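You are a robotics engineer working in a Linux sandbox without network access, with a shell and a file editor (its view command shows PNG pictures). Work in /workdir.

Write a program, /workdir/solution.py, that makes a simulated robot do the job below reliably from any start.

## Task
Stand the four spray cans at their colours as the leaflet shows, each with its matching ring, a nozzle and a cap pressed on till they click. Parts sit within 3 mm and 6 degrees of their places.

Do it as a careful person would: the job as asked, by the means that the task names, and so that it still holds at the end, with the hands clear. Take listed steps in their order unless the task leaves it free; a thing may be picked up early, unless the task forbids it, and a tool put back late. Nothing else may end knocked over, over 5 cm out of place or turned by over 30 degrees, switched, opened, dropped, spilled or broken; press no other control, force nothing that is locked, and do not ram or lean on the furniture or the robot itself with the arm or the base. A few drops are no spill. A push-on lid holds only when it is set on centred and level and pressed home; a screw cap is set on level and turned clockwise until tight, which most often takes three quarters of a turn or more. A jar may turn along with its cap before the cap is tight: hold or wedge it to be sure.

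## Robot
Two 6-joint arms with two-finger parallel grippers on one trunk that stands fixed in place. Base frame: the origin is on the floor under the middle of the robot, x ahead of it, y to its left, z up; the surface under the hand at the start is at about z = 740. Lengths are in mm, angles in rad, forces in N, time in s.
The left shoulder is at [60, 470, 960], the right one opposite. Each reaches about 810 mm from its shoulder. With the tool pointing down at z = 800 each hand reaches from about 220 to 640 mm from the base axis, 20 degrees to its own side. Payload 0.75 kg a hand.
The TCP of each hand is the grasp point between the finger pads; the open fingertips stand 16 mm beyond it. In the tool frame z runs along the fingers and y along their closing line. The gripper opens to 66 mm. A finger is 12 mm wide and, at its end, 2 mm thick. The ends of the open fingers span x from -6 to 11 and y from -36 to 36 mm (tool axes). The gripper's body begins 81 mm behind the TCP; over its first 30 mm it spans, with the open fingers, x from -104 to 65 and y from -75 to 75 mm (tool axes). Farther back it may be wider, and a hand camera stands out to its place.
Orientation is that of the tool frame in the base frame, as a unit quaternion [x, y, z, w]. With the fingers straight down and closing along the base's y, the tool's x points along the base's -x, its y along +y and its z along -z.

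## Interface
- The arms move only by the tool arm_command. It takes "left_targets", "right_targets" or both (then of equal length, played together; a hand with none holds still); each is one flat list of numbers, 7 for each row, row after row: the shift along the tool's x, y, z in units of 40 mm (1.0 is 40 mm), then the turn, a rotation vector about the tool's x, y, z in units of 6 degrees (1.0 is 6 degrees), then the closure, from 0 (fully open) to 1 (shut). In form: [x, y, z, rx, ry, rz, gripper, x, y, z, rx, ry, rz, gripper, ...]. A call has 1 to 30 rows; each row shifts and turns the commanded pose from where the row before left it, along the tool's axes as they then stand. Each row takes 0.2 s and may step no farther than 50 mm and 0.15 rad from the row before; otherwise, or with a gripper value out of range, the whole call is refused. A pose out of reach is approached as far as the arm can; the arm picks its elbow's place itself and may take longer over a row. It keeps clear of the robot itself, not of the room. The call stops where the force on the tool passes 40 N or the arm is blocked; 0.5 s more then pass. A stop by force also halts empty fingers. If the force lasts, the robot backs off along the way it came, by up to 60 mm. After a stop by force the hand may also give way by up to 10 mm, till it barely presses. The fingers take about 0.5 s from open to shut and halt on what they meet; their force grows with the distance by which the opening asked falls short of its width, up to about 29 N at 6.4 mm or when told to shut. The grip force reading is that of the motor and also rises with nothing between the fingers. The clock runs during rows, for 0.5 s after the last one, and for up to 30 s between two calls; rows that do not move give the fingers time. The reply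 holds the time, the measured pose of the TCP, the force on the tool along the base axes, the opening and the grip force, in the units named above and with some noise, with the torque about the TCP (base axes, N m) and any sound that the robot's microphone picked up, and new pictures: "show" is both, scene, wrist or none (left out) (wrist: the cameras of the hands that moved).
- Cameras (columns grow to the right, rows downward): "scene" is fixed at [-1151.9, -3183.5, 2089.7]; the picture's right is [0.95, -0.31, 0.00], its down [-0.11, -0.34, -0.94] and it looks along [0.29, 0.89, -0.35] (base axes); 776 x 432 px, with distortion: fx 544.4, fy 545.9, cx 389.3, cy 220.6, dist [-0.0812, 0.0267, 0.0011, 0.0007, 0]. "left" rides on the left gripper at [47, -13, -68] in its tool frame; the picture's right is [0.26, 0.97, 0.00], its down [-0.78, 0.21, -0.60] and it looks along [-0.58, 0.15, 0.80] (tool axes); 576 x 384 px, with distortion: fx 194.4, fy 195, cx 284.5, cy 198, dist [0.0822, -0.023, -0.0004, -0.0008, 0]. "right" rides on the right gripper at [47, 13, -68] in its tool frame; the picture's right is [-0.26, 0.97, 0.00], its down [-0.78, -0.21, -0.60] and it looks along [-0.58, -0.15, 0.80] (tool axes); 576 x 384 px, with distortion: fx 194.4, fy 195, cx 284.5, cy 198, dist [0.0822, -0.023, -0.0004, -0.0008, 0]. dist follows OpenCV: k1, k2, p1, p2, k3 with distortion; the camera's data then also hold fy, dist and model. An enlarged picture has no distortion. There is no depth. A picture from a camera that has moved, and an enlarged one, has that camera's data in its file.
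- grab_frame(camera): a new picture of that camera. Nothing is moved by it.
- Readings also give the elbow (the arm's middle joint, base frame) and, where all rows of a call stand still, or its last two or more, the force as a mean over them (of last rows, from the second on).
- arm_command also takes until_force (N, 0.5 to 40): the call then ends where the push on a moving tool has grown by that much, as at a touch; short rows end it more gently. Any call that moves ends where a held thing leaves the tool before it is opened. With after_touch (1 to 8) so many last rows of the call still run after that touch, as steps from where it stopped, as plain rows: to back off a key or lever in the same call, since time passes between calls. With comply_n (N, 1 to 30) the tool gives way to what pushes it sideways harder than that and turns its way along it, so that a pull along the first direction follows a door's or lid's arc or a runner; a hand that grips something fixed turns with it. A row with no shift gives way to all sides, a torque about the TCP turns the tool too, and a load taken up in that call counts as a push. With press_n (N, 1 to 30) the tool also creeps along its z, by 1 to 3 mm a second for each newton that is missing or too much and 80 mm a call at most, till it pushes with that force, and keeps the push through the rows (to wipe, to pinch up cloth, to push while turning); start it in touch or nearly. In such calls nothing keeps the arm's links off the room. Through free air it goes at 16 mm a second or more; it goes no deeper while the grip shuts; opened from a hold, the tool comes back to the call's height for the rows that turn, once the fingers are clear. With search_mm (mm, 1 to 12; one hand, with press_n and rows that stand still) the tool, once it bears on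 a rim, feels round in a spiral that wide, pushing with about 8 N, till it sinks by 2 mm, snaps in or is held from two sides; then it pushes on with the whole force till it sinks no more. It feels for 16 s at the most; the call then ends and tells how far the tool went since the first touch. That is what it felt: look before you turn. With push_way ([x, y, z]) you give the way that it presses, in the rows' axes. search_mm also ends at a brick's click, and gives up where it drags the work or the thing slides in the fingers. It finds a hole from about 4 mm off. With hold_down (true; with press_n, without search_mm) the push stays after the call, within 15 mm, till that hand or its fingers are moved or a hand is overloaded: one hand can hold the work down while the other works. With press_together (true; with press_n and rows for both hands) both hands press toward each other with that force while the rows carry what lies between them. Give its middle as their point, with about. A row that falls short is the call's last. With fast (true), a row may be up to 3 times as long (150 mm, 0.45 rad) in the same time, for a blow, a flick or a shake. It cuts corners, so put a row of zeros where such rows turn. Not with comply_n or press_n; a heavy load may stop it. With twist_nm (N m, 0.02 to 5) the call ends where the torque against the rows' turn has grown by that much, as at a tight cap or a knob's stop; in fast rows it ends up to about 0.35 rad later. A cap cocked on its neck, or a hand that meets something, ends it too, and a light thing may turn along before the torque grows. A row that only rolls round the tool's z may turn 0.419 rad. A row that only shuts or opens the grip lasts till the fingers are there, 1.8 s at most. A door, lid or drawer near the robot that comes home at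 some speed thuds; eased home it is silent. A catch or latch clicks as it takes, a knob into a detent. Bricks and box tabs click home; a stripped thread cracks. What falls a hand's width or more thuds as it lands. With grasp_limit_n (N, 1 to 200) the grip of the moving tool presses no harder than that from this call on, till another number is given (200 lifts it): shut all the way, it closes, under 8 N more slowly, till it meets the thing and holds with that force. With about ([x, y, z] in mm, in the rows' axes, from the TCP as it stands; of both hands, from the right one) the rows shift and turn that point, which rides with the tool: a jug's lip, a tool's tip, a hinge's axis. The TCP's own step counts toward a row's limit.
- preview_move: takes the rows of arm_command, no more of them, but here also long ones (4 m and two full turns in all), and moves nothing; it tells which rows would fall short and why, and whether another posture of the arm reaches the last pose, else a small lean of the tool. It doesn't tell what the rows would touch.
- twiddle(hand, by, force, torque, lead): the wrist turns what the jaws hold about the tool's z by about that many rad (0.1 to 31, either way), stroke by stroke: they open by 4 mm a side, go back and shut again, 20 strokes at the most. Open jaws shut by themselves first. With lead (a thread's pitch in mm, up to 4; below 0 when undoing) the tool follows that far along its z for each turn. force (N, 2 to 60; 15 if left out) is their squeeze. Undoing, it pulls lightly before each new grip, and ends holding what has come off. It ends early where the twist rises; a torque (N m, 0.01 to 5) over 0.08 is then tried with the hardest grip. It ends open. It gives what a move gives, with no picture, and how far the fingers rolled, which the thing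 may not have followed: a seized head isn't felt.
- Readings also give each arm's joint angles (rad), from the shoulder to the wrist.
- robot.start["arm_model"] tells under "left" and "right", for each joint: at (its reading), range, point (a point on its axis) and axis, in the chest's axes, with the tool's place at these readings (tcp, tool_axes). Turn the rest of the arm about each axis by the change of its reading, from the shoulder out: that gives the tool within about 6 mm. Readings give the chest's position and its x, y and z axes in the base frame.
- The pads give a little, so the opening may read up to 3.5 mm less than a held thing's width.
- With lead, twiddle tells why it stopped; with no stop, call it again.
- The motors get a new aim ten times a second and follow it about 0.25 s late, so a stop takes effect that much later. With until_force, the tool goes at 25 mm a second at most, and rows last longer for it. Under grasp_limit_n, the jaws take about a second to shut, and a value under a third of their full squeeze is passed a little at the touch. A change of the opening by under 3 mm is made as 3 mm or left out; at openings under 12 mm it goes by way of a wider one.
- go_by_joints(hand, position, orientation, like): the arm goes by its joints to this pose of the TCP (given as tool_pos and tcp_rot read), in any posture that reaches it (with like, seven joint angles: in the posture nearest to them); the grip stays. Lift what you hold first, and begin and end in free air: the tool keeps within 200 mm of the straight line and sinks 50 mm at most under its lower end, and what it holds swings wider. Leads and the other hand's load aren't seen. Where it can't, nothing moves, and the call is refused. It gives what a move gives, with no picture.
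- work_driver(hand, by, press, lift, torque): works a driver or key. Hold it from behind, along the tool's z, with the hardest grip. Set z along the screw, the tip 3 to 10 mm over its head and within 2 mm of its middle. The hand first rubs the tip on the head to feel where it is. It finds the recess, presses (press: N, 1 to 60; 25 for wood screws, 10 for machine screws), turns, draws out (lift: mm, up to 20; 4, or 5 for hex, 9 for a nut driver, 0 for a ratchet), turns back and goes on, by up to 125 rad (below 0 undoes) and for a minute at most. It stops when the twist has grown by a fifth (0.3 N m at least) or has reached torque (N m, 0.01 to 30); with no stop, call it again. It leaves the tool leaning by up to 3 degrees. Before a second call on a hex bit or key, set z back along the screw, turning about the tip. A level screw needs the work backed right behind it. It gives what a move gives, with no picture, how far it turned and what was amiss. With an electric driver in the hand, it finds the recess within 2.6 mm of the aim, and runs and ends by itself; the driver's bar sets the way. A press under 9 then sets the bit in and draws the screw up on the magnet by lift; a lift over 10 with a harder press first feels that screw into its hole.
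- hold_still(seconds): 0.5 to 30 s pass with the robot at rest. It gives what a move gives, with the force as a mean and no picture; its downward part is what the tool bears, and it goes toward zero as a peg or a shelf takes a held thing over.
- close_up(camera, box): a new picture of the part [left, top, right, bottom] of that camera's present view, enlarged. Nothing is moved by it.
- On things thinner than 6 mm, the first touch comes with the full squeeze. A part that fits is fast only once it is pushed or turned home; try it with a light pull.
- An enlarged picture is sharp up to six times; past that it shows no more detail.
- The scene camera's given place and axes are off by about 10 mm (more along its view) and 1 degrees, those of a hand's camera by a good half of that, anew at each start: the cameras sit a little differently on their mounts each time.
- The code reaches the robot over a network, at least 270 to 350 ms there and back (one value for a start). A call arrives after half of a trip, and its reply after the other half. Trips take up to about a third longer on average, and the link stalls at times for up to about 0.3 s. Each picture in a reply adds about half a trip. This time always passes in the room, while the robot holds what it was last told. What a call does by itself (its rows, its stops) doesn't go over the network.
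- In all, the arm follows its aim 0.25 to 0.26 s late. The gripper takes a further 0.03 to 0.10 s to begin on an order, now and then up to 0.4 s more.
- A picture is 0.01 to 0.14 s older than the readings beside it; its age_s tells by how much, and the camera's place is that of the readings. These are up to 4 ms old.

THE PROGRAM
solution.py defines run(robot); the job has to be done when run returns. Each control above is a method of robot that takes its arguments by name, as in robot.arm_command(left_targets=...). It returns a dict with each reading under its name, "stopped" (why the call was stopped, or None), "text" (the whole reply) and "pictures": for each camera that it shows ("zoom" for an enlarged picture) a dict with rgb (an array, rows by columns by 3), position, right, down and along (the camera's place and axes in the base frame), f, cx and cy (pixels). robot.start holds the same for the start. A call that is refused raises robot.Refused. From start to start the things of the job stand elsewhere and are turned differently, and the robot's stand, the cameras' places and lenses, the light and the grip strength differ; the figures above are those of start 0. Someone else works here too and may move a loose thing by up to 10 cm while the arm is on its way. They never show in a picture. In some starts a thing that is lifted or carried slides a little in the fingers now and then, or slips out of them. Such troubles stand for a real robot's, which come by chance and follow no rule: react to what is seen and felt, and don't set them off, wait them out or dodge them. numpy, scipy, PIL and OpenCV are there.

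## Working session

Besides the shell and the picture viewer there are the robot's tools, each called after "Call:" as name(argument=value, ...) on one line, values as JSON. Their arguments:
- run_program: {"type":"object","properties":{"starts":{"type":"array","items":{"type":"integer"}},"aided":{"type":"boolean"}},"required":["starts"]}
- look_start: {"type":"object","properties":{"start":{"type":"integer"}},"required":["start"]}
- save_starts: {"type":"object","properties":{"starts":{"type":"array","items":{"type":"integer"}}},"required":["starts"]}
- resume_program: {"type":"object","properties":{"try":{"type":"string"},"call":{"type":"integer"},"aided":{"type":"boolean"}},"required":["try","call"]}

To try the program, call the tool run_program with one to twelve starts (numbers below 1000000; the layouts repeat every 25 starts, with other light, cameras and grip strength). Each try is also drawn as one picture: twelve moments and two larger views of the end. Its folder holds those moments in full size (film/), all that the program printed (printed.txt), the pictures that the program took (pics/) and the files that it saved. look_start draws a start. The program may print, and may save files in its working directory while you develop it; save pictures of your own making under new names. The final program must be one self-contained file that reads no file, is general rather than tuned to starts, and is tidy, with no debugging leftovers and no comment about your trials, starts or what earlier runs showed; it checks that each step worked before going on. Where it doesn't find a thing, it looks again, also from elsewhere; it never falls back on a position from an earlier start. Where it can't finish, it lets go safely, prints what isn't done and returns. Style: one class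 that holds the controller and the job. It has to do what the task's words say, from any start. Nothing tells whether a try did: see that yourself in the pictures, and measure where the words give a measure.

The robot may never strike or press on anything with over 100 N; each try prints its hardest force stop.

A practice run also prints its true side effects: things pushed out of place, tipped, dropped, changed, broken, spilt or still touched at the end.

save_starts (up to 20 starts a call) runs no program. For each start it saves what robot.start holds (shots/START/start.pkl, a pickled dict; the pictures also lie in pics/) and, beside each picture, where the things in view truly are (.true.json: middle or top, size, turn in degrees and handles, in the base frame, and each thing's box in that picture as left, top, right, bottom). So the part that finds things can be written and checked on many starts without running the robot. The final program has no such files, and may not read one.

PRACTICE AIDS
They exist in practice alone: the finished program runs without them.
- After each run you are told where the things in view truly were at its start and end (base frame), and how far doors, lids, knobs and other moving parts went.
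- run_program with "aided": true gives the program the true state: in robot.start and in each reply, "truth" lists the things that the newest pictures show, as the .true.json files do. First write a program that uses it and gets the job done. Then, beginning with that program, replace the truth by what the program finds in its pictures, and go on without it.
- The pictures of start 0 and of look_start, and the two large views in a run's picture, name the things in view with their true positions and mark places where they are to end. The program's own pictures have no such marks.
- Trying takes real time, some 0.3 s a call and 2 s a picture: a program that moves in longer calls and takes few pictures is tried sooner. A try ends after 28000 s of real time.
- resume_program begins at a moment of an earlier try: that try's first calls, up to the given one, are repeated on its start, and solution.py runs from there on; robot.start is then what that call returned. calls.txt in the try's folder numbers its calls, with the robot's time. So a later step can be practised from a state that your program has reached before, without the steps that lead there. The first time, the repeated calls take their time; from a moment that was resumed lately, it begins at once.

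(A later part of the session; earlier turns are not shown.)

```bash
cd /workdir && cat src/h_job.py src/e_find.py src/z_run.py src/a_head.py
```

```text
    # ------------------------------------------------------------------ the job

    def take_turn(self, hand):
        """Have every other hand parked out of the way, facing the work."""
        for other in HANDS:
            if other != hand and other not in self.parked:
                if self.go(other, PARKING * [1, SIDE[other], 1], tool_axes(-80 * SIDE[other], 15)):
                    self.parked.add(other)
        self.parked.discard(hand)

    def survey(self, shift):
        """Pictures of both hands from the viewing stations, moved by a shift where there is room."""
        views = []
        for hand in HANDS:
            self.take_turn(hand)
            self.grip(hand, 0.0, rows=1)
            s = SIDE[hand]
            for *place, heading, lean, roll in STATIONS:
                axes = tool_axes(s * heading, lean, s * roll)
                position = self.within_reach(hand, np.add(place, shift) * [1, s, 1], axes)
                points = position + self.hand_shapes[hand, "can"][0] @ axes.T
                if self.slabs and min(gap.min() for gap in self.gaps(points)) < 25:
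                    continue
                self.travel(hand, position, axes)
                views.append(self.look(hand))
        return views

    def take_stock(self, lost=None):
        """Find the stand and all loose parts anew, looking again from elsewhere while some are missing."""
        self.things, self.forgotten = self.others(lost), self.things
        for attempt, shift in enumerate(SURVEY_SHIFTS):
            views = self.survey(np.multiply(shift, [bool(self.slabs), 1, 1]))
            if not self.sockets:
                self.calibrate(views)
            if attempt == 0:
                self.things = [t for t in self.things if t.done]
            self.find_missing(views, 0.03 * attempt)
            self.note("missing", self.missing())
            if len(self.missing()) <= self.given_up:
                return
        self.given_up = len(self.missing())

    def seated(self, hand, thing, under):
        """Whether a picture shows the part at its seat."""
        seen = self.locate(hand, thing)
        self.note("seated", thing.base - under.base - HANDLING[thing.kind].seat * UP)
        return seen and np.linalg.norm(thing.base - under.base - HANDLING[thing.kind].seat * UP) < 7

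    def make_move(self, move, colour):
        """Take a part to the move's goal, which is the place of a colour if one is given.

        False if things are no longer known to be where they are thought to be."""
        hand, thing, goal = move.hand, move.thing, move.goal
        stack = self.stack(colour) if colour else []
        self.take_turn(hand)
        if colour and not stack:
            socket = self.sockets[colour]
            if not (self.go(hand, socket.base + 75 * UP, self.grasp_pose(goal, move.grasp, move.heading)[1])
                    and self.locate(hand, socket)):
                return False
            goal.base = socket.base
        outcome = self.pick(move)
        self.note("pick", outcome)
        origin = make_thing(thing.kind, thing.base, thing.axes)
        if outcome == "missed":
            self.failed_grasps.append(self.grasp_pose(thing, move.grasp, move.heading))
            return self.locate(hand, thing)
        if outcome != "held":
            return outcome != "gone"
        arrived = self.insert(hand, goal, stack) if colour else self.put(hand, goal)
        self.note("delivered", arrived)
        self.tell(thing.colour or thing.kind)
        if self.held[hand]:
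            if not self.put(hand, origin):
                self.set_down(hand)
            return False
        if arrived and colour and (stack or self.seated(hand, thing, self.sockets[colour])):
            thing.done = colour
            return True
        return arrived and not colour or self.locate(hand, thing)

    def advance(self, kind, colour):
        """Make the next move that brings a part toward its place at a colour; False if there is none."""
        under = self.sockets[colour] if kind == "can" else self.stack(colour)[0]
        facing = rot_z(np.arctan2(self.to_tags[1], self.to_tags[0]))
        goal = make_thing(kind, under.base + HANDLING[kind].seat * UP, facing)
        loose = [t for t in self.things if t.kind == kind and not t.done and t.colour in (colour, None)]
        loose.sort(key=lambda t: (t is not self.last_moved, np.linalg.norm(t.base - goal.base)))
        move = self.choose_move(loose, goal)
        if not move:
            self.note("NO PLAN", kind, colour, [t.base for t in loose])
            return False
        self.note("PLAN", kind, colour, move.cost, move.hand, move.grasp.height, move.grasp.lean, move.heading, 0, move.thing.base, move.goal.base, move.goal.axes[:, 2], move.last)
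        self.last_moved = move.thing
        if not self.make_move(move, colour if move.last else None):
            self.take_stock(move.thing)
        return True

    def assemble(self):
        """Work through the leaflet's steps, in each from the middle sockets outward; then again for what is left."""
        order = sorted(COLOURS, key=lambda colour: abs(self.sockets[colour].base[1]))
        for step, kind in 2 * list(enumerate(HANDLING)):
            for again in (False, True):
                waiting = [colour for colour in order if len(self.stack(colour)) == step]
                if waiting and again:
                    self.take_stock()
                for colour in waiting:
                    for _ in range(8):
                        if len(self.stack(colour)) != step or not self.advance(kind, colour):
                            break

    def finish(self):
        """Set down anything still held, take the hands clear and tell what is left undone."""
        with suppress(self.robot.Refused):
            for hand in HANDS:
                if self.held[hand]:
                    self.set_down(hand)
            self.take_turn(None)
        lacking = [f"{kind} at {colour}" for colour in COLOURS for kind in list(HANDLING)[len(self.stack(colour)):]]
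        print("Not done: " + ", ".join(lacking) if lacking else "All four cans are complete.")

    # ------------------------------------------------------------------ finding things

    def top_view(self, views):
        """The colours of the table from above, just over the board, as most views see them."""
        points = np.dstack([MAP, np.full(MAP.shape[:2], MAP_HEIGHT)])
        layers = []
        for view in views:
            pixels = self.project(view, points)
            usable = (sample(view.free, pixels) > 0) & (np.linalg.norm(points - view.origin, axis=2) < 520)
            layers.append(np.where(usable[..., None], sample(view.rgb, pixels), np.uint16(256)))
        layers = np.sort(layers, axis=0)
        count = (layers[..., :1] < 256).sum(0)
        rgb = (np.take_along_axis(layers, np.maximum(count - 1, 0)[None] // 2, 0)
               + np.take_along_axis(layers, np.minimum(count // 2, len(views) - 1)[None], 0))[0] / 2
        seen = count[..., 0] >= 2
        rgb[~seen] = 0
        if self.wood is None:
            central = rgb[seen & (np.abs(MAP - [440, 0]) < [120, 300]).all(2)]
            self.wood = np.median(central[central[:, 0] > np.median(central[:, 0])], axis=0)
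        return {name: mask * seen for name, mask in tints(rgb, self.wood).items()}

    def nearest_views(self, views, point, count=7):
        showing = [v for v in views if sample(v.free, self.project(v, point[None]))[0]]
        return sorted(showing, key=lambda v: np.linalg.norm(v.origin - point))[:count]

    def level_at(self, point):
        """The height of the table, the board or the stand's plate at a place."""
        under = [slab for slab in (self.slabs[name] for name in ("table", "board", "plate"))
                 if slab_distance(slab, np.r_[point[:2], slab.centre[2]]) <= 0]
        return max(slab.centre[2] + slab.half[2] for slab in under)

    def stand_guesses(self, masks):
        """Where the sockets may be, each time with the way to their tags: where they were, or beside the tags."""
        guesses = [({c: socket.base for c, socket in self.sockets.items()}, self.to_tags)] if self.sockets else []
        patches = [[(np.abs(extents(b) - TAG_SIZE).sum(), b.mean(0)) for b in blobs(masks[colour]) if len(b) > 100]
                   for colour in COLOURS]
        if not all(patches):
            return guesses

        def misfit(row):
            shapes, places = zip(*row)
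            return sum(shapes) + np.abs(extents(np.array(places)) - [0, np.sqrt(15) * SOCKET_PITCH]).sum() / 2

        tags = {colour: np.r_[place, self.table + PLATE_TOP]
                for colour, (_, place) in zip(COLOURS, min(product(*patches), key=misfit))}
        centre = np.mean(list(tags.values()), axis=0)
        along = np.linalg.svd(list(tags.values()) - centre)[2][0]
        order = sorted(COLOURS, key=lambda colour: tags[colour] @ along)
        for to_tags in (np.cross(UP, along), np.cross(along, UP)):
            first = centre - TAG_TO_SOCKET * to_tags - 1.5 * SOCKET_PITCH * along
            guesses.append(({colour: first + i * SOCKET_PITCH * along for i, colour in enumerate(order)}, to_tags))
        return guesses

    def find_stand(self, masks, views):
        """Fit the row of sockets with what stands in them, and forget cans that no longer do; False if not seen."""
        options = []
        for bases, to_tags in self.stand_guesses(masks):
            sockets = [make_thing("socket", base, colour=colour) for colour, base in bases.items()]
            body = sockets + [make_thing(thing.kind, socket.base + HANDLING[thing.kind].seat * UP)
                              for socket in sockets for thing in self.stack(socket.colour)]
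            showing = self.nearest_views(views, np.mean(list(bases.values()), axis=0), 10)
            options.append((self.fit(body, showing, freedoms(np.diag([7, 7, 7]), [UP * 0.04]), body), sockets, to_tags))
        match, sockets, to_tags = max(options, key=lambda option: option[0], default=(0, None, None))
        self.note("stand", [round(o[0], 2) for o in options])
        if match < 0.2:
            return False
        self.sockets = {socket.colour: socket for socket in sockets}
        for socket in sockets:
            socket.axes, stack, can = np.eye(3), self.stack(socket.colour), make_thing("can", socket.base)
            for thing in stack:
                thing.base = socket.base + HANDLING[thing.kind].seat * UP
            showing = self.nearest_views(views, middle(can))
            if stack and self.fit([can], showing, freedoms(np.diag([2, 2, 2])), stack[1:] + sockets) < 0.18:
                self.things = self.others(*stack)
        across = unit(np.cross(UP, sockets[-1].base - sockets[0].base))
        self.to_tags = across * np.sign(across @ to_tags)
        centre = np.mean([socket.base for socket in sockets], axis=0) + 12 * self.to_tags - 10 * UP
        self.slabs["plate"] = make_slab(centre, rot_z(np.arctan2(across[1], across[0])), [96, 330, 20])
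        return True

    def find_furniture(self, masks):
        """Find the board under the stand, and with it the table and the room that the leaflet takes up."""
        self.table = self.sockets[COLOURS[0]].base[2] - PLATE_TOP
        plate, options = self.slabs["plate"], []
        near = np.linalg.norm(MAP - plate.centre[:2], axis=2) < BOARD_SIZE[0] / 2
        around = np.dstack([*np.mgrid[-130:131, -220:221] * CELL, np.zeros((261, 441))])
        for angle in np.radians(range(-15, 16)):
            board = make_slab([0, 0, 0], plate.axes @ rot_z(angle), [*BOARD_SIZE, 100])
            outside = slab_distance(board, around)
            rim = -np.sign(outside) * (np.abs(outside) < 10)
            match = near * cv2.filter2D(masks["wood"].astype(np.float32), -1, rim, borderType=cv2.BORDER_CONSTANT)
            options.append((match.max(), MAP[np.unravel_index(match.argmax(), match.shape)], board.axes))
        _, centre, axes = max(options, key=lambda option: option[0])
        self.slabs["board"] = make_slab([*centre, self.table], axes, [*BOARD_SIZE, 2 * BOARD_THICKNESS])
        self.slabs["table"] = make_slab([500, 0, self.table - 100], np.eye(3), [2000, 2000, 200])
        self.slabs["robot"] = make_slab([ROBOT_FRONT - 200, 0, ROBOT_TOP - 200], np.eye(3), [400, 2000, 400])
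        foot = np.r_[centre + [BOARD_SIZE[0] / 2 + LEAFLET_GAP, 0], self.table]
        slope = rot_y(LEAFLET_LEAN)
        self.slabs["leaflet"] = make_slab(foot + slope @ (LEAFLET_ROOM * [0.5, 0, 0.5]), slope, LEAFLET_ROOM)

    def endwise_fits(self, thing, views, ways, handicap, others=(), grain=1.0):
        """Fits of a thing as it is thought to be and, less a handicap, of a small part turned end over end."""
        poses = [make_thing(thing.kind, thing.base, thing.axes)] + [upended(thing)] * (thing.kind in SMALL_PARTS)
        return [(self.fit([seen], views, ways, others, grain=grain) - handicap * i, seen)
                for i, seen in enumerate(poses)]

    def leaning_fits(self, thing, views, spread):
        """Fits of a part that may lean on an edge, each with its match less a handicap."""
        options = []
        for tilt in ((0.2, 0, 0), (-0.2, 0, 0), (0, 0.2, 0), (0, -0.2, 0)):
            axes = turn(tilt) @ thing.axes
            seen = make_thing(thing.kind, middle(thing) - axes[:, 2] * HEIGHT[thing.kind] / 2, axes)
            ways = freedoms(np.diag([spread, spread, 7]), np.diag([0.25, 0.25, 0])[:2])
            options.append((self.fit([seen], views, ways, tries=4000) - 0.08, seen))
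        return options

    def tipped_fits(self, kind, place, views, spread, tilt, sway, lift):
        """Fits of a part tipped by about so many radians, toward all sides, each with its match less a handicap."""
        can = kind == "can"
        back = CAN_BAND_HEIGHT if can else HEIGHT[kind] / 2
        pivot = np.r_[place, self.level_at(place) + RADIUS[kind] * np.sin(tilt) + back * np.cos(tilt) + 0.6 * lift]
        options = []
        for heading in np.radians(np.arange(0, 360, 30)):
            axes = rot_z(heading) @ rot_y(tilt)
            thing = make_thing(kind, pivot - back * axes[:, 2], axes)
            ways = freedoms(np.diag([spread, spread, 4 + lift]), [UP * 0.3, sway * axes[:, 1]])
            match = self.fit([thing], views, ways, tries=3000 + 200 * lift, pivot=pivot, grain=GRAIN[kind])
            options.append((match - 0.03, thing))
        return options

    def recognise(self, kind, base, views, spread, others):
        """The best fit of a part of that kind near a place, standing or tipped, clear of the others; and its match."""
        def best(options):
            apart = [(match, thing) for match, thing in options
                     if all(thing_distance(other, middle(thing)) > 4 for other in others)]
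            return max(apart, key=lambda option: option[0], default=(0.0, None))

        thing, can = make_thing(kind, base), kind == "can"
        options = self.endwise_fits(thing, views, freedoms(np.diag([spread, spread, 8])), 0.1, grain=GRAIN[kind])
        if not can:
            options += self.leaning_fits(thing, views, spread)
        for pose in TIPPED[kind]:
            if best(options)[0] < (0.3 if can else 0.6):
                options += self.tipped_fits(kind, base[:2], views, spread, *pose)
        return best(options)

    def coloured(self, ring, views, colour):
        """How much of a ring's slope has the colour in the views; a bare can's shoulder has much the same edges."""
        points = ring.base + ring.axes @ np.array([rot_z(angle) for angle in np.radians(HEADINGS)]) @ [22.0, 0.0, 10.0]
        seen = np.array([sample(view.rgb, self.project(view, points)) for view in views])
        return tints(seen, self.wood)[colour].mean()

    def candidates(self, kind, colour, count, masks, views):
        """Fits of a kind of part where the map suggests one, on the board, the table or the stand, and on the cans."""
        mask = masks[colour or {"nozzle": "white", "cap": "dark"}[kind]].copy()
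        cells = np.dstack([MAP, np.full(MAP.shape[:2], self.table + 12)])
        for thing in self.things:
            mask[thing_distance(thing, cells) < 3] = 0
        patch, surround = {"can": ((0, 18), (45, 55)), "ring": ((18, 25), (0, 12)), "nozzle": ((0, 6), (14, 20)),
                           "cap": ((0, 16), (32, 40))}[kind]
        board, plate = slab_distance(self.slabs["board"], cells) < 32, slab_distance(self.slabs["plate"], cells) < 3
        x, y = np.moveaxis(MAP - self.slabs["board"].centre[:2], -1, 0)
        table = ~board & ((x < 0) | (np.abs(y) > LEAFLET_ROOM[1] / 2 + 30))
        board, table = (zone & (MAP[..., 0] > ROBOT_FRONT + 28) for zone in (board, table))
        for place in (spots(mask * ~plate, board, patch, surround, count + 2)
                      + spots(mask, table, patch, surround, 3) + spots(mask * plate, board, patch, surround, 3)):
            showing = self.nearest_views(views, np.r_[place, MAP_HEIGHT])
            if showing:
                eye = np.mean([view.origin for view in showing], axis=0)
                place = place + (eye[:2] - place) * OVER_MAP[kind] / (eye[2] - MAP_HEIGHT)
                spread = 24 if kind == "can" else 4 + RADIUS[kind] / 2
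                yield self.recognise(kind, np.r_[place, self.level_at(place)], showing, spread, self.things)
        for stack in map(self.stack, [colour] if colour else COLOURS):
            if 0 < len(stack) == list(HANDLING).index(kind):
                aside, above = RADIUS[kind] / 2 + 2, HANDLING[kind].overlap / 3
                thing = make_thing(kind, stack[0].base + (HANDLING[kind].seat + above) * UP)
                showing = self.nearest_views(views, thing.base)
                ways = freedoms(np.diag([aside, aside, above + 2]), np.diag([0.4, 0.4, 0])[:2])
                match = self.fit([thing], showing, ways, stack, tries=20000)
                if showing and (not colour or self.coloured(thing, showing, colour) > 0.3):
                    yield match, thing

    def find_outlet(self, nozzle, views):
        """Turn a nozzle's axes to its outlet as the views show it.

        If they hardly do, it is as it was when the nozzle last stood there, or else on the robot's side."""
        before = [t.axes[:, 0] for t in self.forgotten if t.kind == "nozzle"
                  and np.linalg.norm(t.base - nozzle.base) < 8 and t.axes[:, 2] @ nozzle.axes[:, 2] > 0.98]
        x, y, _ = (before[0] if before else [-1, 0, 0]) @ nozzle.axes
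        nozzle.axes = nozzle.axes @ rot_z(np.arctan2(y, x))
        self.read_outlet(nozzle, self.nearest_views(views, nozzle.base, 12), 0.07 if before else 0.025, 12)

    def find_parts(self, kind, colour, count, masks, views, doubt):
        """Add so many loose parts of a kind to the known things: those that match best, if well enough."""
        options = []
        for match, thing in self.candidates(kind, colour, count, masks, views):
            self.note("found?", kind, colour, match, thing and thing.base, thing and thing.axes[:, 2])
            if match > CONVINCING[kind] - doubt and all(thing_distance(t, middle(thing)) > 4 for _, t in options):
                options.append((match, thing))
            if sum(match > CONVINCING[kind] + 0.12 for match, _ in options) == count:
                break
        for _, thing in sorted(options, key=lambda option: -option[0])[:count]:
            thing.colour = colour
            if kind == "nozzle":
                self.find_outlet(thing, views)
            self.things.append(thing)

    def missing(self):
        """Kind, colour and number of the parts whose places are not known."""
        wanted = [(kind, colour, 1) for kind in ("ring", "can") for colour in COLOURS]
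        wanted += [("nozzle", None, 4), ("cap", None, 4)]
        counts = [(kind, colour, n - sum(t.kind == kind and t.colour == colour for t in self.things))
                  for kind, colour, n in wanted]
        return [entry for entry in counts if entry[2] > 0]

    def find_missing(self, views, doubt=0.0):
        """Find the stand and then the parts whose places are not known."""
        masks = self.top_view(views)
        if self.find_stand(masks, views) and "board" not in self.slabs:
            self.find_furniture(masks)
        for kind, colour, count in self.missing() if self.sockets else ():
            self.find_parts(kind, colour, count, masks, views, doubt)


def run(robot):
    job = SprayCanJob(robot)
    try:
        job.take_stock()
        if job.sockets:
            job.assemble()
    except robot.Refused as refusal:
        print("The robot refused a command:", refusal)
    finally:
        job.finish()
"""Stand four spray cans in their stand and press a ring, a nozzle and a cap on each."""
from contextlib import suppress
from itertools import product
from types import SimpleNamespace

import cv2
import numpy as np
from scipy.spatial import ConvexHull
from scipy.spatial.transform import Rotation

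HANDS = ("left", "right")
SIDE = {"left": 1, "right": -1}
UP = np.array([0.0, 0.0, 1.0])

# Arm (mm, rad). Joints: waist, shoulder, elbow, forearm roll, wrist pitch, wrist roll.
UPPER_ARM = np.array([59.55, 0.0, 300.0])
FOREARM, WRIST_TO_TCP, ARM_SPAN = 300.0, 199.7, 775.0
FRICTION = np.radians([0.2, 1.05, 0.5, 0.2, 0.33, 0.3])
CREEP_TIME = np.array([1.0, 30.0, 5.0, 1.5, 1.5, 1.0])
SAG = np.array([0.0, 0.32, 0.18, 1.5, 0.7, 0.0]) * 1e-2
CALIBRATION_SPREAD = np.r_[np.radians([1, 0.6, 0.8, 2, 2, 2]), 6, 6, 8, np.radians([0.6] * 3)]

JOINT_LOW, JOINT_HIGH = np.array([-2.0, -1.6, 0.1, -2.5, -1.6, -2.65]), np.array([2.0, 1.12, 2.9, 2.5, 2.05, 2.65])
ROBOT_FRONT, ROBOT_TOP = 188.0, 835.0
PARKING = np.array([290.0, 480.0, 1040.0])

# One finger in the tool frame, y counted from its inner face: a roomy outline, and the faces of a close one.
FINGER = np.array([[0, 0, 16.5], [11, 0, 16.5], [0, 2.5, 16.5], [11, 2.5, 16.5], [25, -1, -48],
                   [25, 26, -45], [-27, -1, -52], [-27, 24, -52], [24, 27, -64], [-27, -1, -75]], float)
FINGER_FACES = ConvexHull([[0, 0, 15.5], [10, 0, 15.5], [0, 2, 15.5], [10, 2, 15.5], [22, 3, -45], [22, 25, -45],
                           [-17, 3, -45], [-17, 24, -45], [24, 27, -64], [-24, 3, -75]]).equations
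```

```bash
cd /workdir && grep -n -A32 "INJECT ring deaf" runs/039_start5/log.txt | cut -c1-200; echo; grep -n " pull " runs/039_*/log.txt | cut -c1-200
```

```text
141:   INJECT ring deaf
142-[282 t575] held ring 0.71 0.65 [0.3  1.15 0.36] [-0.01 -0.    1.  ] v55
143-[283 t575] target 0.64 [0.12 0.01 0.03] v56
144-hover 286 t582.1 l [ 0.19 -0.59 22.18] [0.11 0.12 0.04] F [4.6, -3.8, 0.9] w 50.0 32.7
145-  lower 287 t584.0 l [-1.17  0.7  14.46] [0.11 0.12 0.01] F [1.3, -0.7, 0.8] w 50.0 32.9
146-  lower 288 t586.0 l [-0.39  0.44  9.46] [ 0.01 -0.26 -0.13] F [1.3, -0.5, 0.2] w 50.0 32.8
147-  lower 289 t587.8 l [ 0.79 -1.22  3.25] [-0.19 -0.18 -0.23] F [1.7, -2.4, -0.3] w 50.0 33.4
148-  lower 290 t589.7 l [ 0.5  -0.43  0.86] [-0.24 -0.24  0.16] F [-1.9, 0.5, 0.7] w 50.0 32.5
149-  press 12 291 t591.2 l [-0.6   0.96 -0.08] [ 0.14  0.24 -0.03] F [-5.4, 5.9, 5.2] w 50.0 33.3
150-  press 20 292 t592.7 l [-0.08  0.58 -0.37] [0.33 0.44 0.02] F [-6.1, 5.7, 12.6] w 50.0 32.8
151-  press 27 293 t594.2 l [ 0.12  0.48 -0.47] [0.33 0.44 0.02] F [-1.9, 1.4, 17.5] w 50.0 32.8
152-   ! 294 arm_command ['heard: snap']
153-  press 32 294 t595.6 l [-0.08  0.28 -1.27] [ 0.44  0.28 -0.03] F [2.7, -2.3, 20.1] w 50.0 32.7
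154-  press 37 295 t597.1 l [ 0.1   0.26 -1.39] [ 0.27  0.46 -0.13] F [1.4, -0.5, 25.5] w 50.0 32.7
155-  press 42 296 t598.6 l [-0.05  0.29 -1.55] [0.47 0.31 0.26] F [0.6, -0.4, 27.6] w 50.0 32.9
156-  press 47 297 t600.0 l [-0.28  0.29 -2.26] [0.37 0.47 0.3 ] F [1.1, -0.9, 31.2] w 50.2 33.6
157-  press 52 298 t601.6 l [-0.36  0.39 -2.65] [0.2  0.69 0.58] F [-0.8, 1.7, 31.4] w 50.2 33.3
158-[301 t608] delivered False 
159-   truth yellow spray can [552.0, -8.0, 823.0] tilt 0 yaw 93.0
160-   truth yellow colour ring [552.0, -8.0, 870.0] tilt 0 yaw 163.0
161-[302 t608] locate ring 0.61 [-0.56  0.26  1.88] [ 0.01 -0.    1.  ] v57
162-[302 t608] PLAN ring yellow 8.84 right 7.7 44 310 0 [554.03  -1.81 866.59] [554.45  -1.97 866.53] [0. 0. 1.] True 
163-[308 t620] locate ring 0.67 [ 0.25 -0.89 -1.01] [ 0.01 -0.    1.  ] v58
164-[312 t628] at part [ 0.61 -0.32 -0.59] 
165-[313 t630] gripped 50.7 
166-[315 t632] pull ring [0.76 0.76] 2.04 v59
167-[316 t635] pick held 
168-[318 t637] held ring 0.55 0.5 [-1.46 -0.03  0.23] [-0.02 -0.    1.  ] v60
169-[319 t637] target 0.19 [ 1.55  0.09 -3.62] v61
170-[319 t637] delivered False 
171-   truth yellow spray can [552.0, -8.0, 845.0] tilt 1 yaw 93.0
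172-   truth yellow colour ring [551.0, -8.0, 892.0] tilt 1 yaw 163.0
173-[321 t641] held ring 0.46 0.41 [-0.06  0.01  0.28] [-0.01 -0.02  1.  ] v62

runs/039_start0/log.txt:266:[548 t1082] pull ring [0.2  0.65] 11.9 v128
runs/039_start0/log.txt:429:[837 t1648] pull cap [0.55 0.55] 2.19 v179
runs/039_start0/log.txt:460:[921 t1798] pull cap [0.56 0.56] 2.22 v214
runs/039_start0/log.txt:491:[1009 t1956] pull cap [0.55 0.55] 2.22 v249
runs/039_start0/log.txt:527:[1108 t2136] pull cap [0.54 0.54] 2.36 v284
runs/039_start0/log.txt:558:[1192 t2286] pull cap [0.51 0.39] 4.73 v319
runs/039_start13/log.txt:555:[1157 t2147] pull cap [0.76 0.43] 7.78 v280
runs/039_start17/log.txt:213:[404 t793] pull ring [0.27 0.83] 8.99 v92
runs/039_start17/log.txt:521:[1047 t2010] pull cap [0.71 0.59] 3.87 v249
runs/039_start20/log.txt:165:[318 t630] pull ring [0.72 0.49] 4.11 v59
runs/039_start5/log.txt:166:[315 t632] pull ring [0.76 0.76] 2.04 v59
runs/039_start5/log.txt:202:[403 t788] pull ring [0.69 0.69] 1.82 v94
runs/039_start5/log.txt:237:[492 t946] pull ring [0.72 0.72] 3.23 v129
runs/039_start5/log.txt:272:[576 t1094] pull ring [0.63 0.63] 2.1 v164
runs/039_start5/log.txt:307:[662 t1247] pull ring [0.71 0.71] 2.52 v199
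runs/039_start5/log.txt:342:[750 t1404] pull ring [0.71 0.71] 2.04 v234
runs/039_start5/log.txt:377:[835 t1554] pull ring [0.61 0.61] 2.43 v269
runs/039_start5/log.txt:549:[1236 t2292] pull ring [0.79 0.79] 3.67 v405
runs/039_start5/log.txt:581:[1320 t2440] pull ring [0.47 0.47] 2.23 v440
runs/039_start5/log.txt:613:[1405 t2586] pull ring [0.69 0.69] 2.13 v475
runs/039_start5/log.txt:646:[1492 t2738] pull ring [0.68 0.68] 2.13 v510
runs/039_start5/log.txt:678:[1576 t2884] pull ring [0.6  0.61] 1.22 v545
runs/039_start5/log.txt:712:[1663 t3039] pull ring [0.67 0.67] 0.92 v580
runs/039_start5/log.txt:746:[1750 t3192] pull ring [0.68 0.68] 3.03 v615
runs/039_start5/log.txt:778:[1834 t3339] pull ring [0.73 0.73] 2.02 v650
runs/039_start5/log.txt:973:[2215 t4071] pull cap [0.3  0.74] 12.33 v735
runs/039_start5/log.txt:994:[2240 t4118] pull ring [0.7 0.7] 2.58 v739
runs/039_start5/log.txt:1017:[2327 t4272] pull ring [0.39 0.39] 2.77 v774
runs/039_start5/log.txt:1040:[2415 t4422] pull ring [0.55 0.55] 3.71 v809
runs/039_start5/log.txt:1063:[2508 t4586] pull ring [0.39 0.39] 0.82 v844
runs/039_start5/log.txt:1086:[2593 t4732] pull ring [0.29 0.29] 1.56 v879
runs/039_start5/log.txt:1109:[2683 t4895] pull ring [0.42 0.42] 0.58 v914
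runs/039_start5/log.txt:1133:[2771 t5048] pull ring [0.38 0.39] 0.79 v949
runs/039_start5/log.txt:1156:[2857 t5200] pull ring [0.49 0.49] 0.78 v984
runs/039_start5/log.txt:1189:[3011 t5469] pull ring [0.41 0.41] 2.36 v1049
runs/039_start5/log.txt:1212:[3100 t5625] pull ring [0.34 0.34] 0.25 v1084
runs/039_start5/log.txt:1237:[3190 t5782] pull ring [0.46 0.46] 1.44 v1119
runs/039_start5/log.txt:1260:[3279 t5941] pull ring [0.4 0.4] 1.95 v1154
runs/039_start5/log.txt:1284:[3366 t6093] pull ring [0.37 0.37] 0.79 v1189
runs/039_start5/log.txt:1307:[3453 t6245] pull ring [0.45 0.45] 0.67 v1224
runs/039_start5/log.txt:1330:[3542 t6402] pull ring [0.38 0.38] 1.78 v1259
runs/039_start5/log.txt:1353:[3628 t6551] pull ring [0.36 0.36] 0.91 v1294
runs/039_start8/log.txt:168:[306 t616] pull ring [0.54 0.54] 1.39 v59
runs/039_start8/log.txt:206:[393 t770] pull ring [0.66 0.66] 1.4 v94
runs/039_start8/log.txt:244:[481 t925] pull ring [0.68 0.68] 0.69 v129
runs/039_start8/log.txt:282:[568 t1079] pull ring [0.71 0.71] 1.78 v164
runs/039_start8/log.txt:318:[658 t1238] pull ring [0.62 0.62] 1.4 v199
runs/039_start8/log.txt:356:[746 t1394] pull ring [0.64 0.64] 3.49 v234
runs/039_start8/log.txt:392:[831 t1545] pull ring [0.71 0.71] 2.19 v269
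runs/039_start8/log.txt:536:[1148 t2134] pull ring [0.22 0.86] 9.11 v374
runs/039_start8/log.txt:577:[1238 t2293] pull ring [0.68 0.68] 2.19 v408
runs/039_start8/log.txt:613:[1317 t2431] pull ring [0.73 0.73] 1.59 v440
runs/039_start8/log.txt:646:[1407 t2591] pull ring [0.63 0.63] 1.0 v475
runs/039_start8/log.txt:681:[1494 t2744] pull ring [0.62 0.63] 2.11 v510
runs/039_start8/log.txt:713:[1579 t2895] pull ring [0.74 0.74] 2.2 v545
runs/039_start8/log.txt:746:[1664 t3045] pull ring [0.69 0.69] 1.49 v580
runs/039_start8/log.txt:780:[1751 t3196] pull ring [0.68 0.68] 3.21 v615
runs/039_start8/log.txt:813:[1842 t3358] pull ring [0.73 0.73] 1.69 v650
runs/039_start8/log.txt:1059:[2326 t4281] pull ring [0.48 0.48] 2.3 v767
runs/039_start8/log.txt:1082:[2412 t4428] pull ring [0.58 0.58] 2.29 v802
runs/039_start8/log.txt:1105:[2501 t4581] pull ring [0.53 0.53] 0.98 v837
```

```bash
cd /workdir && cat src/c_arm.py src/a_shapes.py
```

```text
class SprayCanJob:
    """Two-arm controller and the assembly job."""

    def __init__(self, robot):
        self.robot = robot
        self.state = dict(robot.start)
        chest = np.array(self.state["chest position"]).round()
        self.shoulder = {h: chest + self.state["arm_model"][h]["point"][1] for h in HANDS}
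        self.errors = {h: np.zeros(12) for h in HANDS}
        self.mount = {}
        self.aim = {h: self.read_pose(h) for h in HANDS}
        self.closure = {h: 0.0 for h in HANDS}
        self.held = {h: None for h in HANDS}
        self.hand_shapes = {(h, kind): self.hand_points(h, self.opening(kind)) for h in HANDS for kind in HANDLING}
        self.clicks, self.given_up, self.parked, self.failed_grasps = 0, 0, set(), []
        self.things, self.forgotten, self.sockets, self.slabs = [], [], {}, {}
        self.table = TABLE_TOP
        self.wood = self.to_tags = self.last_moved = None

    def note(self, *words, **more):
        pass

    # ------------------------------------------------------------------ kinematics

    def links(self, hand, q):
        """Elbow, wrist, TCP and tool axes at the joint angles q."""
        axes = rot_z(q[0]) @ rot_y(q[1])
        elbow = self.shoulder[hand] + axes @ UPPER_ARM
        axes = axes @ rot_y(q[2])
        wrist = elbow + axes[:, 2] * FOREARM
        axes = axes @ rot_z(q[3]) @ rot_y(q[4]) @ rot_z(q[5])
        return elbow, wrist, wrist + axes[:, 2] * WRIST_TO_TCP, axes

    def forward(self, hand, q):
        return self.links(hand, q)[2:]

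    def inverse(self, hand, position, axes, near=None):
        """Elbow-up joint angles for a pose, with the forearm rolled most like near, or else the wrist most at ease."""
        w = position - axes[:, 2] * WRIST_TO_TCP - self.shoulder[hand]
        upper, crank = np.linalg.norm(UPPER_ARM), np.arctan2(UPPER_ARM[0], UPPER_ARM[2])
        bend = np.arccos(np.clip((w @ w - upper ** 2 - FOREARM ** 2) / (2 * upper * FOREARM), -1, 1))
        waist = np.arctan2(w[1], w[0])
        pitch = np.arctan2(np.hypot(w[0], w[1]), w[2])
        pitch -= np.arctan2(FOREARM * np.sin(bend), upper + FOREARM * np.cos(bend))
        m = (rot_z(waist) @ rot_y(pitch + bend)).T @ axes
        postures = [np.array([waist, pitch - crank, bend + crank, np.arctan2(s * m[1, 2], s * m[0, 2]),
                              s * np.arccos(np.clip(m[2, 2], -1, 1)), np.arctan2(s * m[2, 1], -s * m[2, 0])])
                    for s in (1, -1)]
        return min(postures, key=self.strain if near is None else lambda q: -np.cos(q[3] - near[3]))

    @staticmethod
    def strain(q):
        """How twisted the wrist is; very large beyond the joints' ranges."""
        return 0.3 * abs(q[3]) + 0.15 * q[5] ** 2 + 0.7 * (q[4] < 0) + 1e3 * ((q < JOINT_LOW) | (q > JOINT_HIGH)).sum()

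    def reach(self, hand, position, axes):
        return np.linalg.norm(position - axes[:, 2] * WRIST_TO_TCP - self.shoulder[hand])

    def sag(self, hand, q, load):
        """How far each joint gives under the weight of the arm and a load (kg)."""
        elbow, wrist, tcp, axes = self.links(hand, q)
        shoulder, fore = self.shoulder[hand], unit(wrist - elbow)
        across = rot_z(q[0])[:, 1]
        masses = [(0.79, shoulder + 0.65 * (elbow - shoulder)), (0.73, elbow + 0.63 * (wrist - elbow)),
                  (0.7, wrist + axes @ [-12, 0, 85]), (load, tcp)]
        hinges = [(shoulder, across, 0), (elbow, across, 1), (wrist, fore, 2),
                  (wrist, unit(np.cross(fore, axes[:, 2])), 2)]
        torque = [sum(m * 0.00981 * np.cross(UP, c - p) @ axis for m, c in masses[first:])
                  for p, axis, first in hinges]
        return SAG * np.r_[0, torque, 0]

    def read_pose(self, hand):
        return (np.array(self.state[hand + "_tool_pos"], float),
                Rotation.from_quat(self.state[hand + "_tcp_rot"]).as_matrix())

    def read_joints(self, hand):
        s = -SIDE[hand]
        return np.delete(self.state[hand + "_joint angles"], 2) * [s, 1, 1, s, 1, s]

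    def corrected(self, hand, q, position, axes, offsets):
        """The true pose of the tool where the motors read the joint angles q and the given pose."""
        (read_at, read_axes), (true_at, true_axes) = self.forward(hand, q), self.forward(hand, q + offsets)
        return position + true_at - read_at, true_axes @ read_axes.T @ axes

    def pose(self, hand):
        return self.corrected(hand, self.read_joints(hand), *self.read_pose(hand), self.errors[hand][:6])

    def joints(self, hand):
        return self.inverse(hand, *self.pose(hand), near=self.read_joints(hand))

    def width(self, hand):
        return self.state[hand + "_width"]

    def holding(self, hand):
        return bool(self.held[hand]) and abs(self.width(hand) + 1.5 - 2 * RADIUS[self.held[hand].kind]) < 4

    # ------------------------------------------------------------------ motion

    def call(self, name, **arguments):
        reply = getattr(self.robot, name)(**arguments)
        self.state.update(reply)
        self.clicks += any(word in line for line in reply["text"].splitlines() if line.startswith("heard")
                           for word in ("snap", "click"))
        return reply

    def motor_pose(self, hand, q, push=0.0):
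        """The pose to command so that the arm rests at the true joint angles q, pushing down with so many newtons."""
        load = CAN_MASS if self.held[hand] and self.held[hand].kind == "can" else 0.0
        return self.forward(hand, q - self.errors[hand][:6] - self.sag(hand, q, load - push / 9.81))

    def send(self, hand, poses):
        """Command motor poses, a row or more for each; False if the hand stops, falls short or loses its load."""
        rows = []
        for position, axes in poses:
            here, facing = self.aim[hand]
            shift, spin = position - here, facing.T @ turn_between(facing, axes)
            count = int(max(np.linalg.norm(shift) / 48, np.linalg.norm(spin) / 0.145)) + 1
            for i in range(count):
                step = (facing @ turn(spin * i / count)).T @ shift / count
                rows.append(np.r_[step / 40, spin / count / np.radians(6), self.closure[hand]])
            self.aim[hand] = position, axes
        loaded = self.holding(hand)
        most = 8 if loaded else 30
        for first in range(0, len(rows), most):
            reply = self.call("arm_command", **{hand + "_targets": np.ravel(rows[first:first + most]).tolist()})
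            if reply["stopped"] or "out of reach" in reply["text"] or loaded and not self.holding(hand):
                return self.halted(hand)
        return True

    def go_by_joints(self, hand, q):
        position, axes = self.motor_pose(hand, q)
        s = -SIDE[hand]
        reply = self.call("go_by_joints", hand=hand, position=position.tolist(),
                          orientation=Rotation.from_matrix(axes).as_quat().tolist(),
                          like=np.insert(q * [s, 1, 1, s, 1, s], 2, 0.0).tolist())
        self.aim[hand] = position, axes
        return not reply["stopped"]

    def halted(self, hand):
        """A stop changes the commanded pose: set it anew to where the arm rests. Always False."""
        self.aim[hand] = self.motor_pose(hand, self.joints(hand))
        with suppress(self.robot.Refused):
            self.go_by_joints(hand, self.joints(hand))
        return False

    def swing(self, hand, q):
        """Go to the true joint angles q with all joints turning evenly; False if it was stopped."""
        start = self.joints(hand)
        steps = np.abs(q - start).max() / 0.08
        if self.held[hand]:
            steps = max(steps, np.linalg.norm(self.forward(hand, q)[0] - self.forward(hand, start)[0]) / CARRY_PACE)
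        elif start[4] * q[4] > 0:
            with suppress(self.robot.Refused):
                return self.go_by_joints(hand, q) or self.halted(hand)
        return self.follow(hand, np.linspace(start, q, int(steps) + 2)[1:])

    def follow(self, hand, path):
        """Run through true joint angles, a row for each, leading each joint by its friction."""
        aims, last = [], self.joints(hand)
        for q in path:
            speed = (q - last) / (0.2 * (1 + 3 * (len(path) == 1)))
            aims.append(q + np.clip(speed * (CREEP_TIME - 0.2), -FRICTION, FRICTION))
            last = q
        aims += [aims[-1]] * 3 + [last]
        return self.send(hand, [self.motor_pose(hand, q) for q in aims])

    def line(self, hand, position, axes, pace=10.0):
        """Go to a pose along a straight line."""
        here, facing = self.pose(hand)
        spin = turn_between(facing, axes)
        count = int(max(np.linalg.norm(position - here), 200 * np.linalg.norm(spin)) / pace) + 1
        path = [self.joints(hand)]
        for t in np.arange(1, count + 1) / count:
            path.append(self.inverse(hand, here + t * (position - here), turn(t * spin) @ facing, path[-1]))
        return self.follow(hand, path[1:])

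    def settle(self, hand, position, axes, across=1.0, up=1.5, tries=8):
        """Go to a pose and correct till the readings are that near to it; False if it stays well off."""
        trim = np.zeros(3)
        for _ in range(tries):
            if not self.line(hand, position + trim, axes):
                return False
            miss = position - self.pose(hand)[0]
            if np.hypot(*miss[:2]) < across and abs(miss[2]) < up:
                break
            trim = np.clip(trim + 0.3 * miss, -4, 4)
        return np.linalg.norm(miss) < across + up + 2

    def grip(self, hand, closure, rows=4):
        self.closure[hand] = closure
        return self.send(hand, [self.aim[hand]] * rows)

    # ------------------------------------------------------------------ pictures

    def make_view(self, hand, picture):
        """An undistorted picture together with the joint readings at which it was taken."""
        axes = Rotation.from_matrix(np.c_[picture["right"], picture["down"], picture["along"]]).as_matrix()
        if hand not in self.mount:
            position, tool = self.read_pose(hand)
            self.mount[hand] = tool.T @ (picture["position"] - position), tool.T @ axes
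        tool = axes @ self.mount[hand][1].T
        read = self.read_joints(hand), picture["position"] - tool @ self.mount[hand][0], tool
        rgb, f, centre = np.asarray(picture["rgb"]), picture["f"], (picture["cx"], picture["cy"])
        seen = np.ones(rgb.shape[:2], np.uint8)
        if "dist" in picture:
            lens = np.array([[f, 0, centre[0]], [0, picture["fy"], centre[1]], [0, 0, 1]])
            ideal = np.array([[f, 0, centre[0]], [0, f, centre[1]], [0, 0, 1]])
            maps = cv2.initUndistortRectifyMap(lens, np.array(picture["dist"], float), None, ideal,
                                               rgb.shape[1::-1], cv2.CV_32FC1)
            rgb, seen = cv2.remap(rgb, *maps, cv2.INTER_CUBIC), cv2.remap(seen, *maps, cv2.INTER_NEAREST)
        view = SimpleNamespace(hand=hand, read=read, rgb=rgb, f=f, centre=np.array(centre),
                               inside=cv2.erode(seen, np.ones((7, 7), np.uint8), borderValue=0),
                               width=self.width(hand) + 3 * bool(self.held[hand]))
        self.place_view(view)
        return view

    def camera_pose(self, view, errors):
        position, tool = self.corrected(view.hand, *view.read, errors[:6])
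        offset, axes = self.mount[view.hand]
        return position + tool @ (offset + errors[6:9]), tool @ turn(errors[9:]) @ axes

    def place_view(self, view):
        """Work out the view's true pose and which of its pixels the fingers leave free."""
        errors = self.errors[view.hand]
        view.origin, view.axes = self.camera_pose(view, errors)
        view.tcp, view.tool = self.corrected(view.hand, *view.read, errors[:6])
        view.free = view.inside.copy()
        for side in (1, -1):
            finger = (FINGER + [0, view.width / 2, 0]) * [1, side, 1]
            outline = self.project(view, view.tcp + finger @ view.tool.T)
            cv2.fillConvexPoly(view.free, cv2.convexHull(outline.astype(np.int32)), 0)
        view.free = cv2.erode(view.free, np.ones((5, 5), np.uint8))

    @staticmethod
    def project(view, points):
        local = (points - view.origin) @ view.axes
        return view.centre + view.f * local[..., :2] / np.maximum(local[..., 2:], 2.0)

    def look(self, hand):
        return self.make_view(hand, self.call("grab_frame", camera=hand)["pictures"][hand])

    def look_closely(self, hand, points):
        """An enlarged picture that just holds the given points."""
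        lens = self.robot.start["pictures"][hand]
        size = np.array(lens["rgb"].shape[1::-1])
        here = SimpleNamespace(hand=hand, read=(self.read_joints(hand), *self.read_pose(hand)))
        origin, axes = self.camera_pose(here, self.errors[hand])
        local = (np.asarray(points) - origin) @ axes
        ray = local[:, :2] / np.maximum(local[:, 2:], 2.0)
        spread = np.minimum((ray ** 2).sum(1, keepdims=True), 2.5)
        pixels = ray * (1 + lens["dist"][0] * spread + lens["dist"][1] * spread ** 2) * lens["f"]
        pixels = np.clip(pixels + [lens["cx"], lens["cy"]], 0, size)
        half = size / 2 * np.clip((np.ptp(pixels, axis=0) / size).max(), 1 / 6, 1.0)
        middle = np.clip((pixels.min(0) + pixels.max(0)) / 2, half, size - half)
        box = np.r_[middle - half, middle + half].round().astype(int).tolist()
        return self.make_view(hand, self.call("close_up", camera=hand, box=box)["pictures"]["zoom"])

    # ------------------------------------------------------------------ calibration

    @staticmethod
    def match_views(views):
        """Pairs of rays that show the same feature, with the numbers of their two views."""
        sift = cv2.SIFT_create(1500, contrastThreshold=0.02, enable_precise_upscale=True)
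        found = []
        for view in views:
            keys, looks = sift.detectAndCompute(cv2.cvtColor(view.rgb, cv2.COLOR_RGB2GRAY), view.free)
            rays = (np.array([key.pt for key in keys]) - view.centre) / view.f
            found.append((np.c_[rays, np.ones(len(rays))], np.sqrt(looks / looks.sum(1, keepdims=True))))
        pairs = []
        for i, (rays_i, looks_i) in enumerate(found):
            for j, (rays_j, looks_j) in enumerate(found[:i]):
                alike = looks_i @ looks_j.T
                rows, best = np.arange(len(alike)), alike.argmax(1)
                top = alike[rows, best]
                good = (alike.max(0)[best] <= top) & (np.linalg.norm(rays_i - rays_j[best], axis=1) > 0.02)
                alike[rows, best] = 0
                good &= 1 - top < 0.5 * (1 - alike.max(1))
                pairs.append(np.c_[np.tile([i, j], (good.sum(), 1)), rays_i[good], rays_j[best[good]]])
        pairs = np.vstack(pairs)
        return pairs[:, 0].astype(int), pairs[:, 1].astype(int), pairs[:, 2:5], pairs[:, 5:]

    def calibrate(self, views):
        """Fit joint offsets and camera mounts so that matching rays meet."""
        first, second, rays_a, rays_b = self.match_views(views)

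        def misses(x):
            errors = dict(zip(HANDS, x.reshape(2, 12) * CALIBRATION_SPREAD))
            origin, axes = map(np.array, zip(*[self.camera_pose(v, errors[v.hand]) for v in views]))
            a = np.einsum("nij,nj->ni", axes[first], rays_a)
            b = np.einsum("nij,nj->ni", axes[second], rays_b)
            base = origin[first] - origin[second]
            plane_a, plane_b = np.cross(base, a), np.cross(base, b)
            slope = np.c_[np.einsum("nji,nj->ni", axes[second], plane_a)[:, :2],
                          np.einsum("nji,nj->ni", axes[first], plane_b)[:, :2]]
            return views[0].f * (plane_a * b).sum(1) / np.linalg.norm(slope, axis=1)

        x = np.zeros(24)
        for scale in (24, 16, 8, 4, 2, 1, 0.5, 0.5, 0.5, 0.4, 0.4, 0.4):
            miss = misses(x)
            slopes = np.array([(misses(x + 1e-3 * step) - miss) * 1e3 for step in np.eye(24)])
            weight = 1 / (1 + (miss / scale) ** 2) ** 2 / max(scale, 0.8) ** 2
            x -= np.linalg.solve(slopes * weight @ slopes.T + np.eye(24), slopes @ (weight * miss) + x)
        self.errors = dict(zip(HANDS, x.reshape(2, 12) * CALIBRATION_SPREAD))
        for view in views:
            self.place_view(view)

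# Turned shapes, from their underside up: solid bands (inner radius, outer radius, bottom, top)
# and the circles (radius, height) that show as edges.
BANDS = {
    "can": [(0, 25.8, 0, 106.3), (0, 20, 106.3, 111), (0, 16.2, 116.2, 124.2), (0, 15, 111, 125), (0, 2, 125, 131)],
    "ring": [(22.4, 25.9, 0, 8), (16.6, 23.4, 5.5, 9.6), (16.6, 20.9, 9.6, 11.2)],
    "nozzle": [(0, 7.5, 0, 13.8), (0, 6.5, 13.8, 14.9)],
    "cap": [(16.5, 18.6, 0, 28.4), (0, 17.1, 27.5, 30)],
    "socket": [(26.6, 31, 0, 20.6), (28.4, 30.5, 20.6, 22.4)],
}
CIRCLES = {
    "can": [(25.8, 0), (25.8, 24.6), (25.8, 67.6), (25.8, 101.8), (25.8, 106.3), (21.8, 106.3), (16, 116.2),
            (16.2, 124.2), (14.9, 125.1), (2, 130.6)],
    "ring": [(22.4, 0), (25.9, 0), (25.9, 8), (20.9, 11.2), (16.6, 11.2), (16.6, 5.5)],
    "nozzle": [(2.8, 0), (7.5, 0), (7.5, 13.8), (6.5, 14.9)],
    "cap": [(16.5, 0), (18.6, 0), (18.6, 28.4), (17.1, 30)],
    "socket": [(26.6, 20.6), (31, 22)],
}
RADIUS = {kind: bands[0][1] for kind, bands in BANDS.items()}
HEIGHT = {kind: bands[-1][3] for kind, bands in BANDS.items()}
SMALL_PARTS = ("ring", "nozzle", "cap")
COLOURS = ("red", "yellow", "green", "blue")
WOOD = np.array([205.0, 180.0, 135.0])
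TABLE_TOP, BOARD_SIZE, BOARD_THICKNESS, PLATE_TOP = 740.0, (320, 780), 8.0, 18.0
LEAFLET_GAP, LEAFLET_LEAN, LEAFLET_ROOM = 20.0, np.radians(26), np.array([120.0, 560.0, 305.0])
SOCKET_PITCH, TAG_TO_SOCKET, TAG_SIZE, CAN_BAND_HEIGHT = 80.0, 44.0, (22, 66), 46.0

# The map of the table seen from above: its cell size, its height, how much higher each kind of part shows its colour,
# and the x and y of the cells.
CELL, MAP_HEIGHT, OVER_MAP = 2.0, TABLE_TOP + 14, {"can": 20, "ring": 0, "nozzle": 2, "cap": 12}
MAP = np.dstack(np.meshgrid(np.arange(190, 790, CELL), np.arange(-660, 700, CELL), indexing="ij"))

# Shapes are fitted on pictures that are blurred less and less (mm); the search for a part begins at its grain.
BLURS, GRAIN = (3.0, 1.8, 1.0, 0.6, 0.3, 0.15, 0.0), {"can": 3.0, "ring": 1.0, "nozzle": 1.0, "cap": 1.0}

# How well a part has to match the viewing stations' pictures, and how it may have come to rest other than upright:
# its tilt, how far that may be off (rad) and how much higher than the ground it may be (mm).
CONVINCING = {"can": 0.27, "ring": 0.32, "nozzle": 0.34, "cap": 0.34}
LYING, PROPPED, PERCHED = (np.pi / 2, 0.0, 0), (1.45, 0.4, 18), (0.2, 0.25, 18)
TIPPED = {"can": (LYING, PROPPED, PERCHED), "ring": (), "nozzle": (LYING,), "cap": (LYING,)}

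# How each kind of part is handled, in the leaflet's order (mm, N):
#   holds        points of the pads (tool frame) that may go on the part's axis, each with its height over the
#                part's underside; the first is the usual one
#   rise, slack  how far over a grasp the hand looks at the part, and how much it may miss the grasp's height
#   seat         how high the part's underside ends above that of the socket or can that takes it
#   overlap, aim how far above the seat the two first meet, and how well they have to be in line there
#   click        how far above the seat the part rests before it is pressed, and forces, the pushes then tried
HANDLING = {
    "can": SimpleNamespace(holds=[((4, 0, 0), 80), ((5, 0, 8), 80), ((5, 0, 8), 60), ((5, 0, 8), 42), ((5, 0, 8), 97)],
                           rise=78, slack=3.0, seat=0.0, overlap=22.5, aim=1.2),
    "ring": SimpleNamespace(holds=[((7, 0, 12.5), 7.7), ((7, 0, 12.5), 3.2)],
                            rise=26, slack=1.0, seat=105.8, overlap=19.5, aim=1.2,
                            click=2.5, forces=(12, 20, 27, 32, 37, 42, 47, 52)),
    "nozzle": SimpleNamespace(holds=[((7, 0, 12.5), 9), ((7, 0, 13), 11.5), ((7, 0, 13), 6)],
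                              rise=26, slack=1.3, seat=125.5, overlap=5.5, aim=0.7,
                              click=4.0, forces=(8, 12, 16, 20, 25, 27)),
    "cap": SimpleNamespace(holds=[((5, 0, 7), 20), ((6, 0, 11), 24), ((6, 0, 11), 10)],
                           rise=36, slack=2.5, seat=117.0, overlap=23.5, aim=1.2,
                           click=3.0, forces=(12, 18, 24, 30, 36, 42)),
}
CAN_MASS = 0.2
# A nozzle's outlet is a red stub: its middle, half its width round the nozzle (degrees), and points on its two rims.
OUTLET, OUTLET_HALF_WIDTH = np.array([7.9, 0.0, 10.3]), 19
OUTLET_RIMS = np.array([[x, 2.4 * np.cos(angle), 10.4 + 2.4 * np.sin(angle)] for angle in np.radians(range(0, 360, 15))
                        for x in (8.2, np.sqrt(RADIUS["nozzle"] ** 2 - (2.4 * np.cos(angle)) ** 2))])

# The fingers' lean from a part's axis and their heading round it (degrees); flat leans serve lying parts only.
LEANS, FLAT_LEANS = (5, 15, 25, 32, 38, 44, 50, 56, 62, 70), (80, 90, 105, 120, 132, 140)
HEADINGS = np.arange(0, 360, 10)
TURNED = (HEADINGS[:, None] + HEADINGS) % 360 // 10
# A held nozzle's outlet has to face the hand's own camera, or else away from it, to be shown to the other hand.
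OFF_CAMERA = np.abs(HEADINGS - 180)
FACING_COST = np.where(OFF_CAMERA <= 60, (np.maximum(OFF_CAMERA - 30, 0) / 20) ** 2, np.inf)
AVERTED_COST = np.where(OFF_CAMERA >= 140, 4 + ((OFF_CAMERA - 180) / 20) ** 2, np.inf)
SHOWING_PLACE, SHOWING_DISTANCE = np.array([330.0, 0.0, 900.0]), 170.0
# A part is carried low and slowly (mm a row), by way of a place to one side if need be, to just before the stand.
CARRY_PACE, PORCHES = 14.0, (95, 125, 155)
DETOURS = sorted(np.mgrid[-160:161:40, -160:161:40].reshape(2, -1).T, key=np.linalg.norm)
# A part that does not go in is tried this much farther from the camera, which tells distance least well, and aside.
AIM_OFFSETS = ((0.3, 0), (1.9, 0), (-1.3, 0), (0.3, 1.5), (0.3, -1.5), (3.5, 0), (-2.9, 0), (0.3, 0))
```

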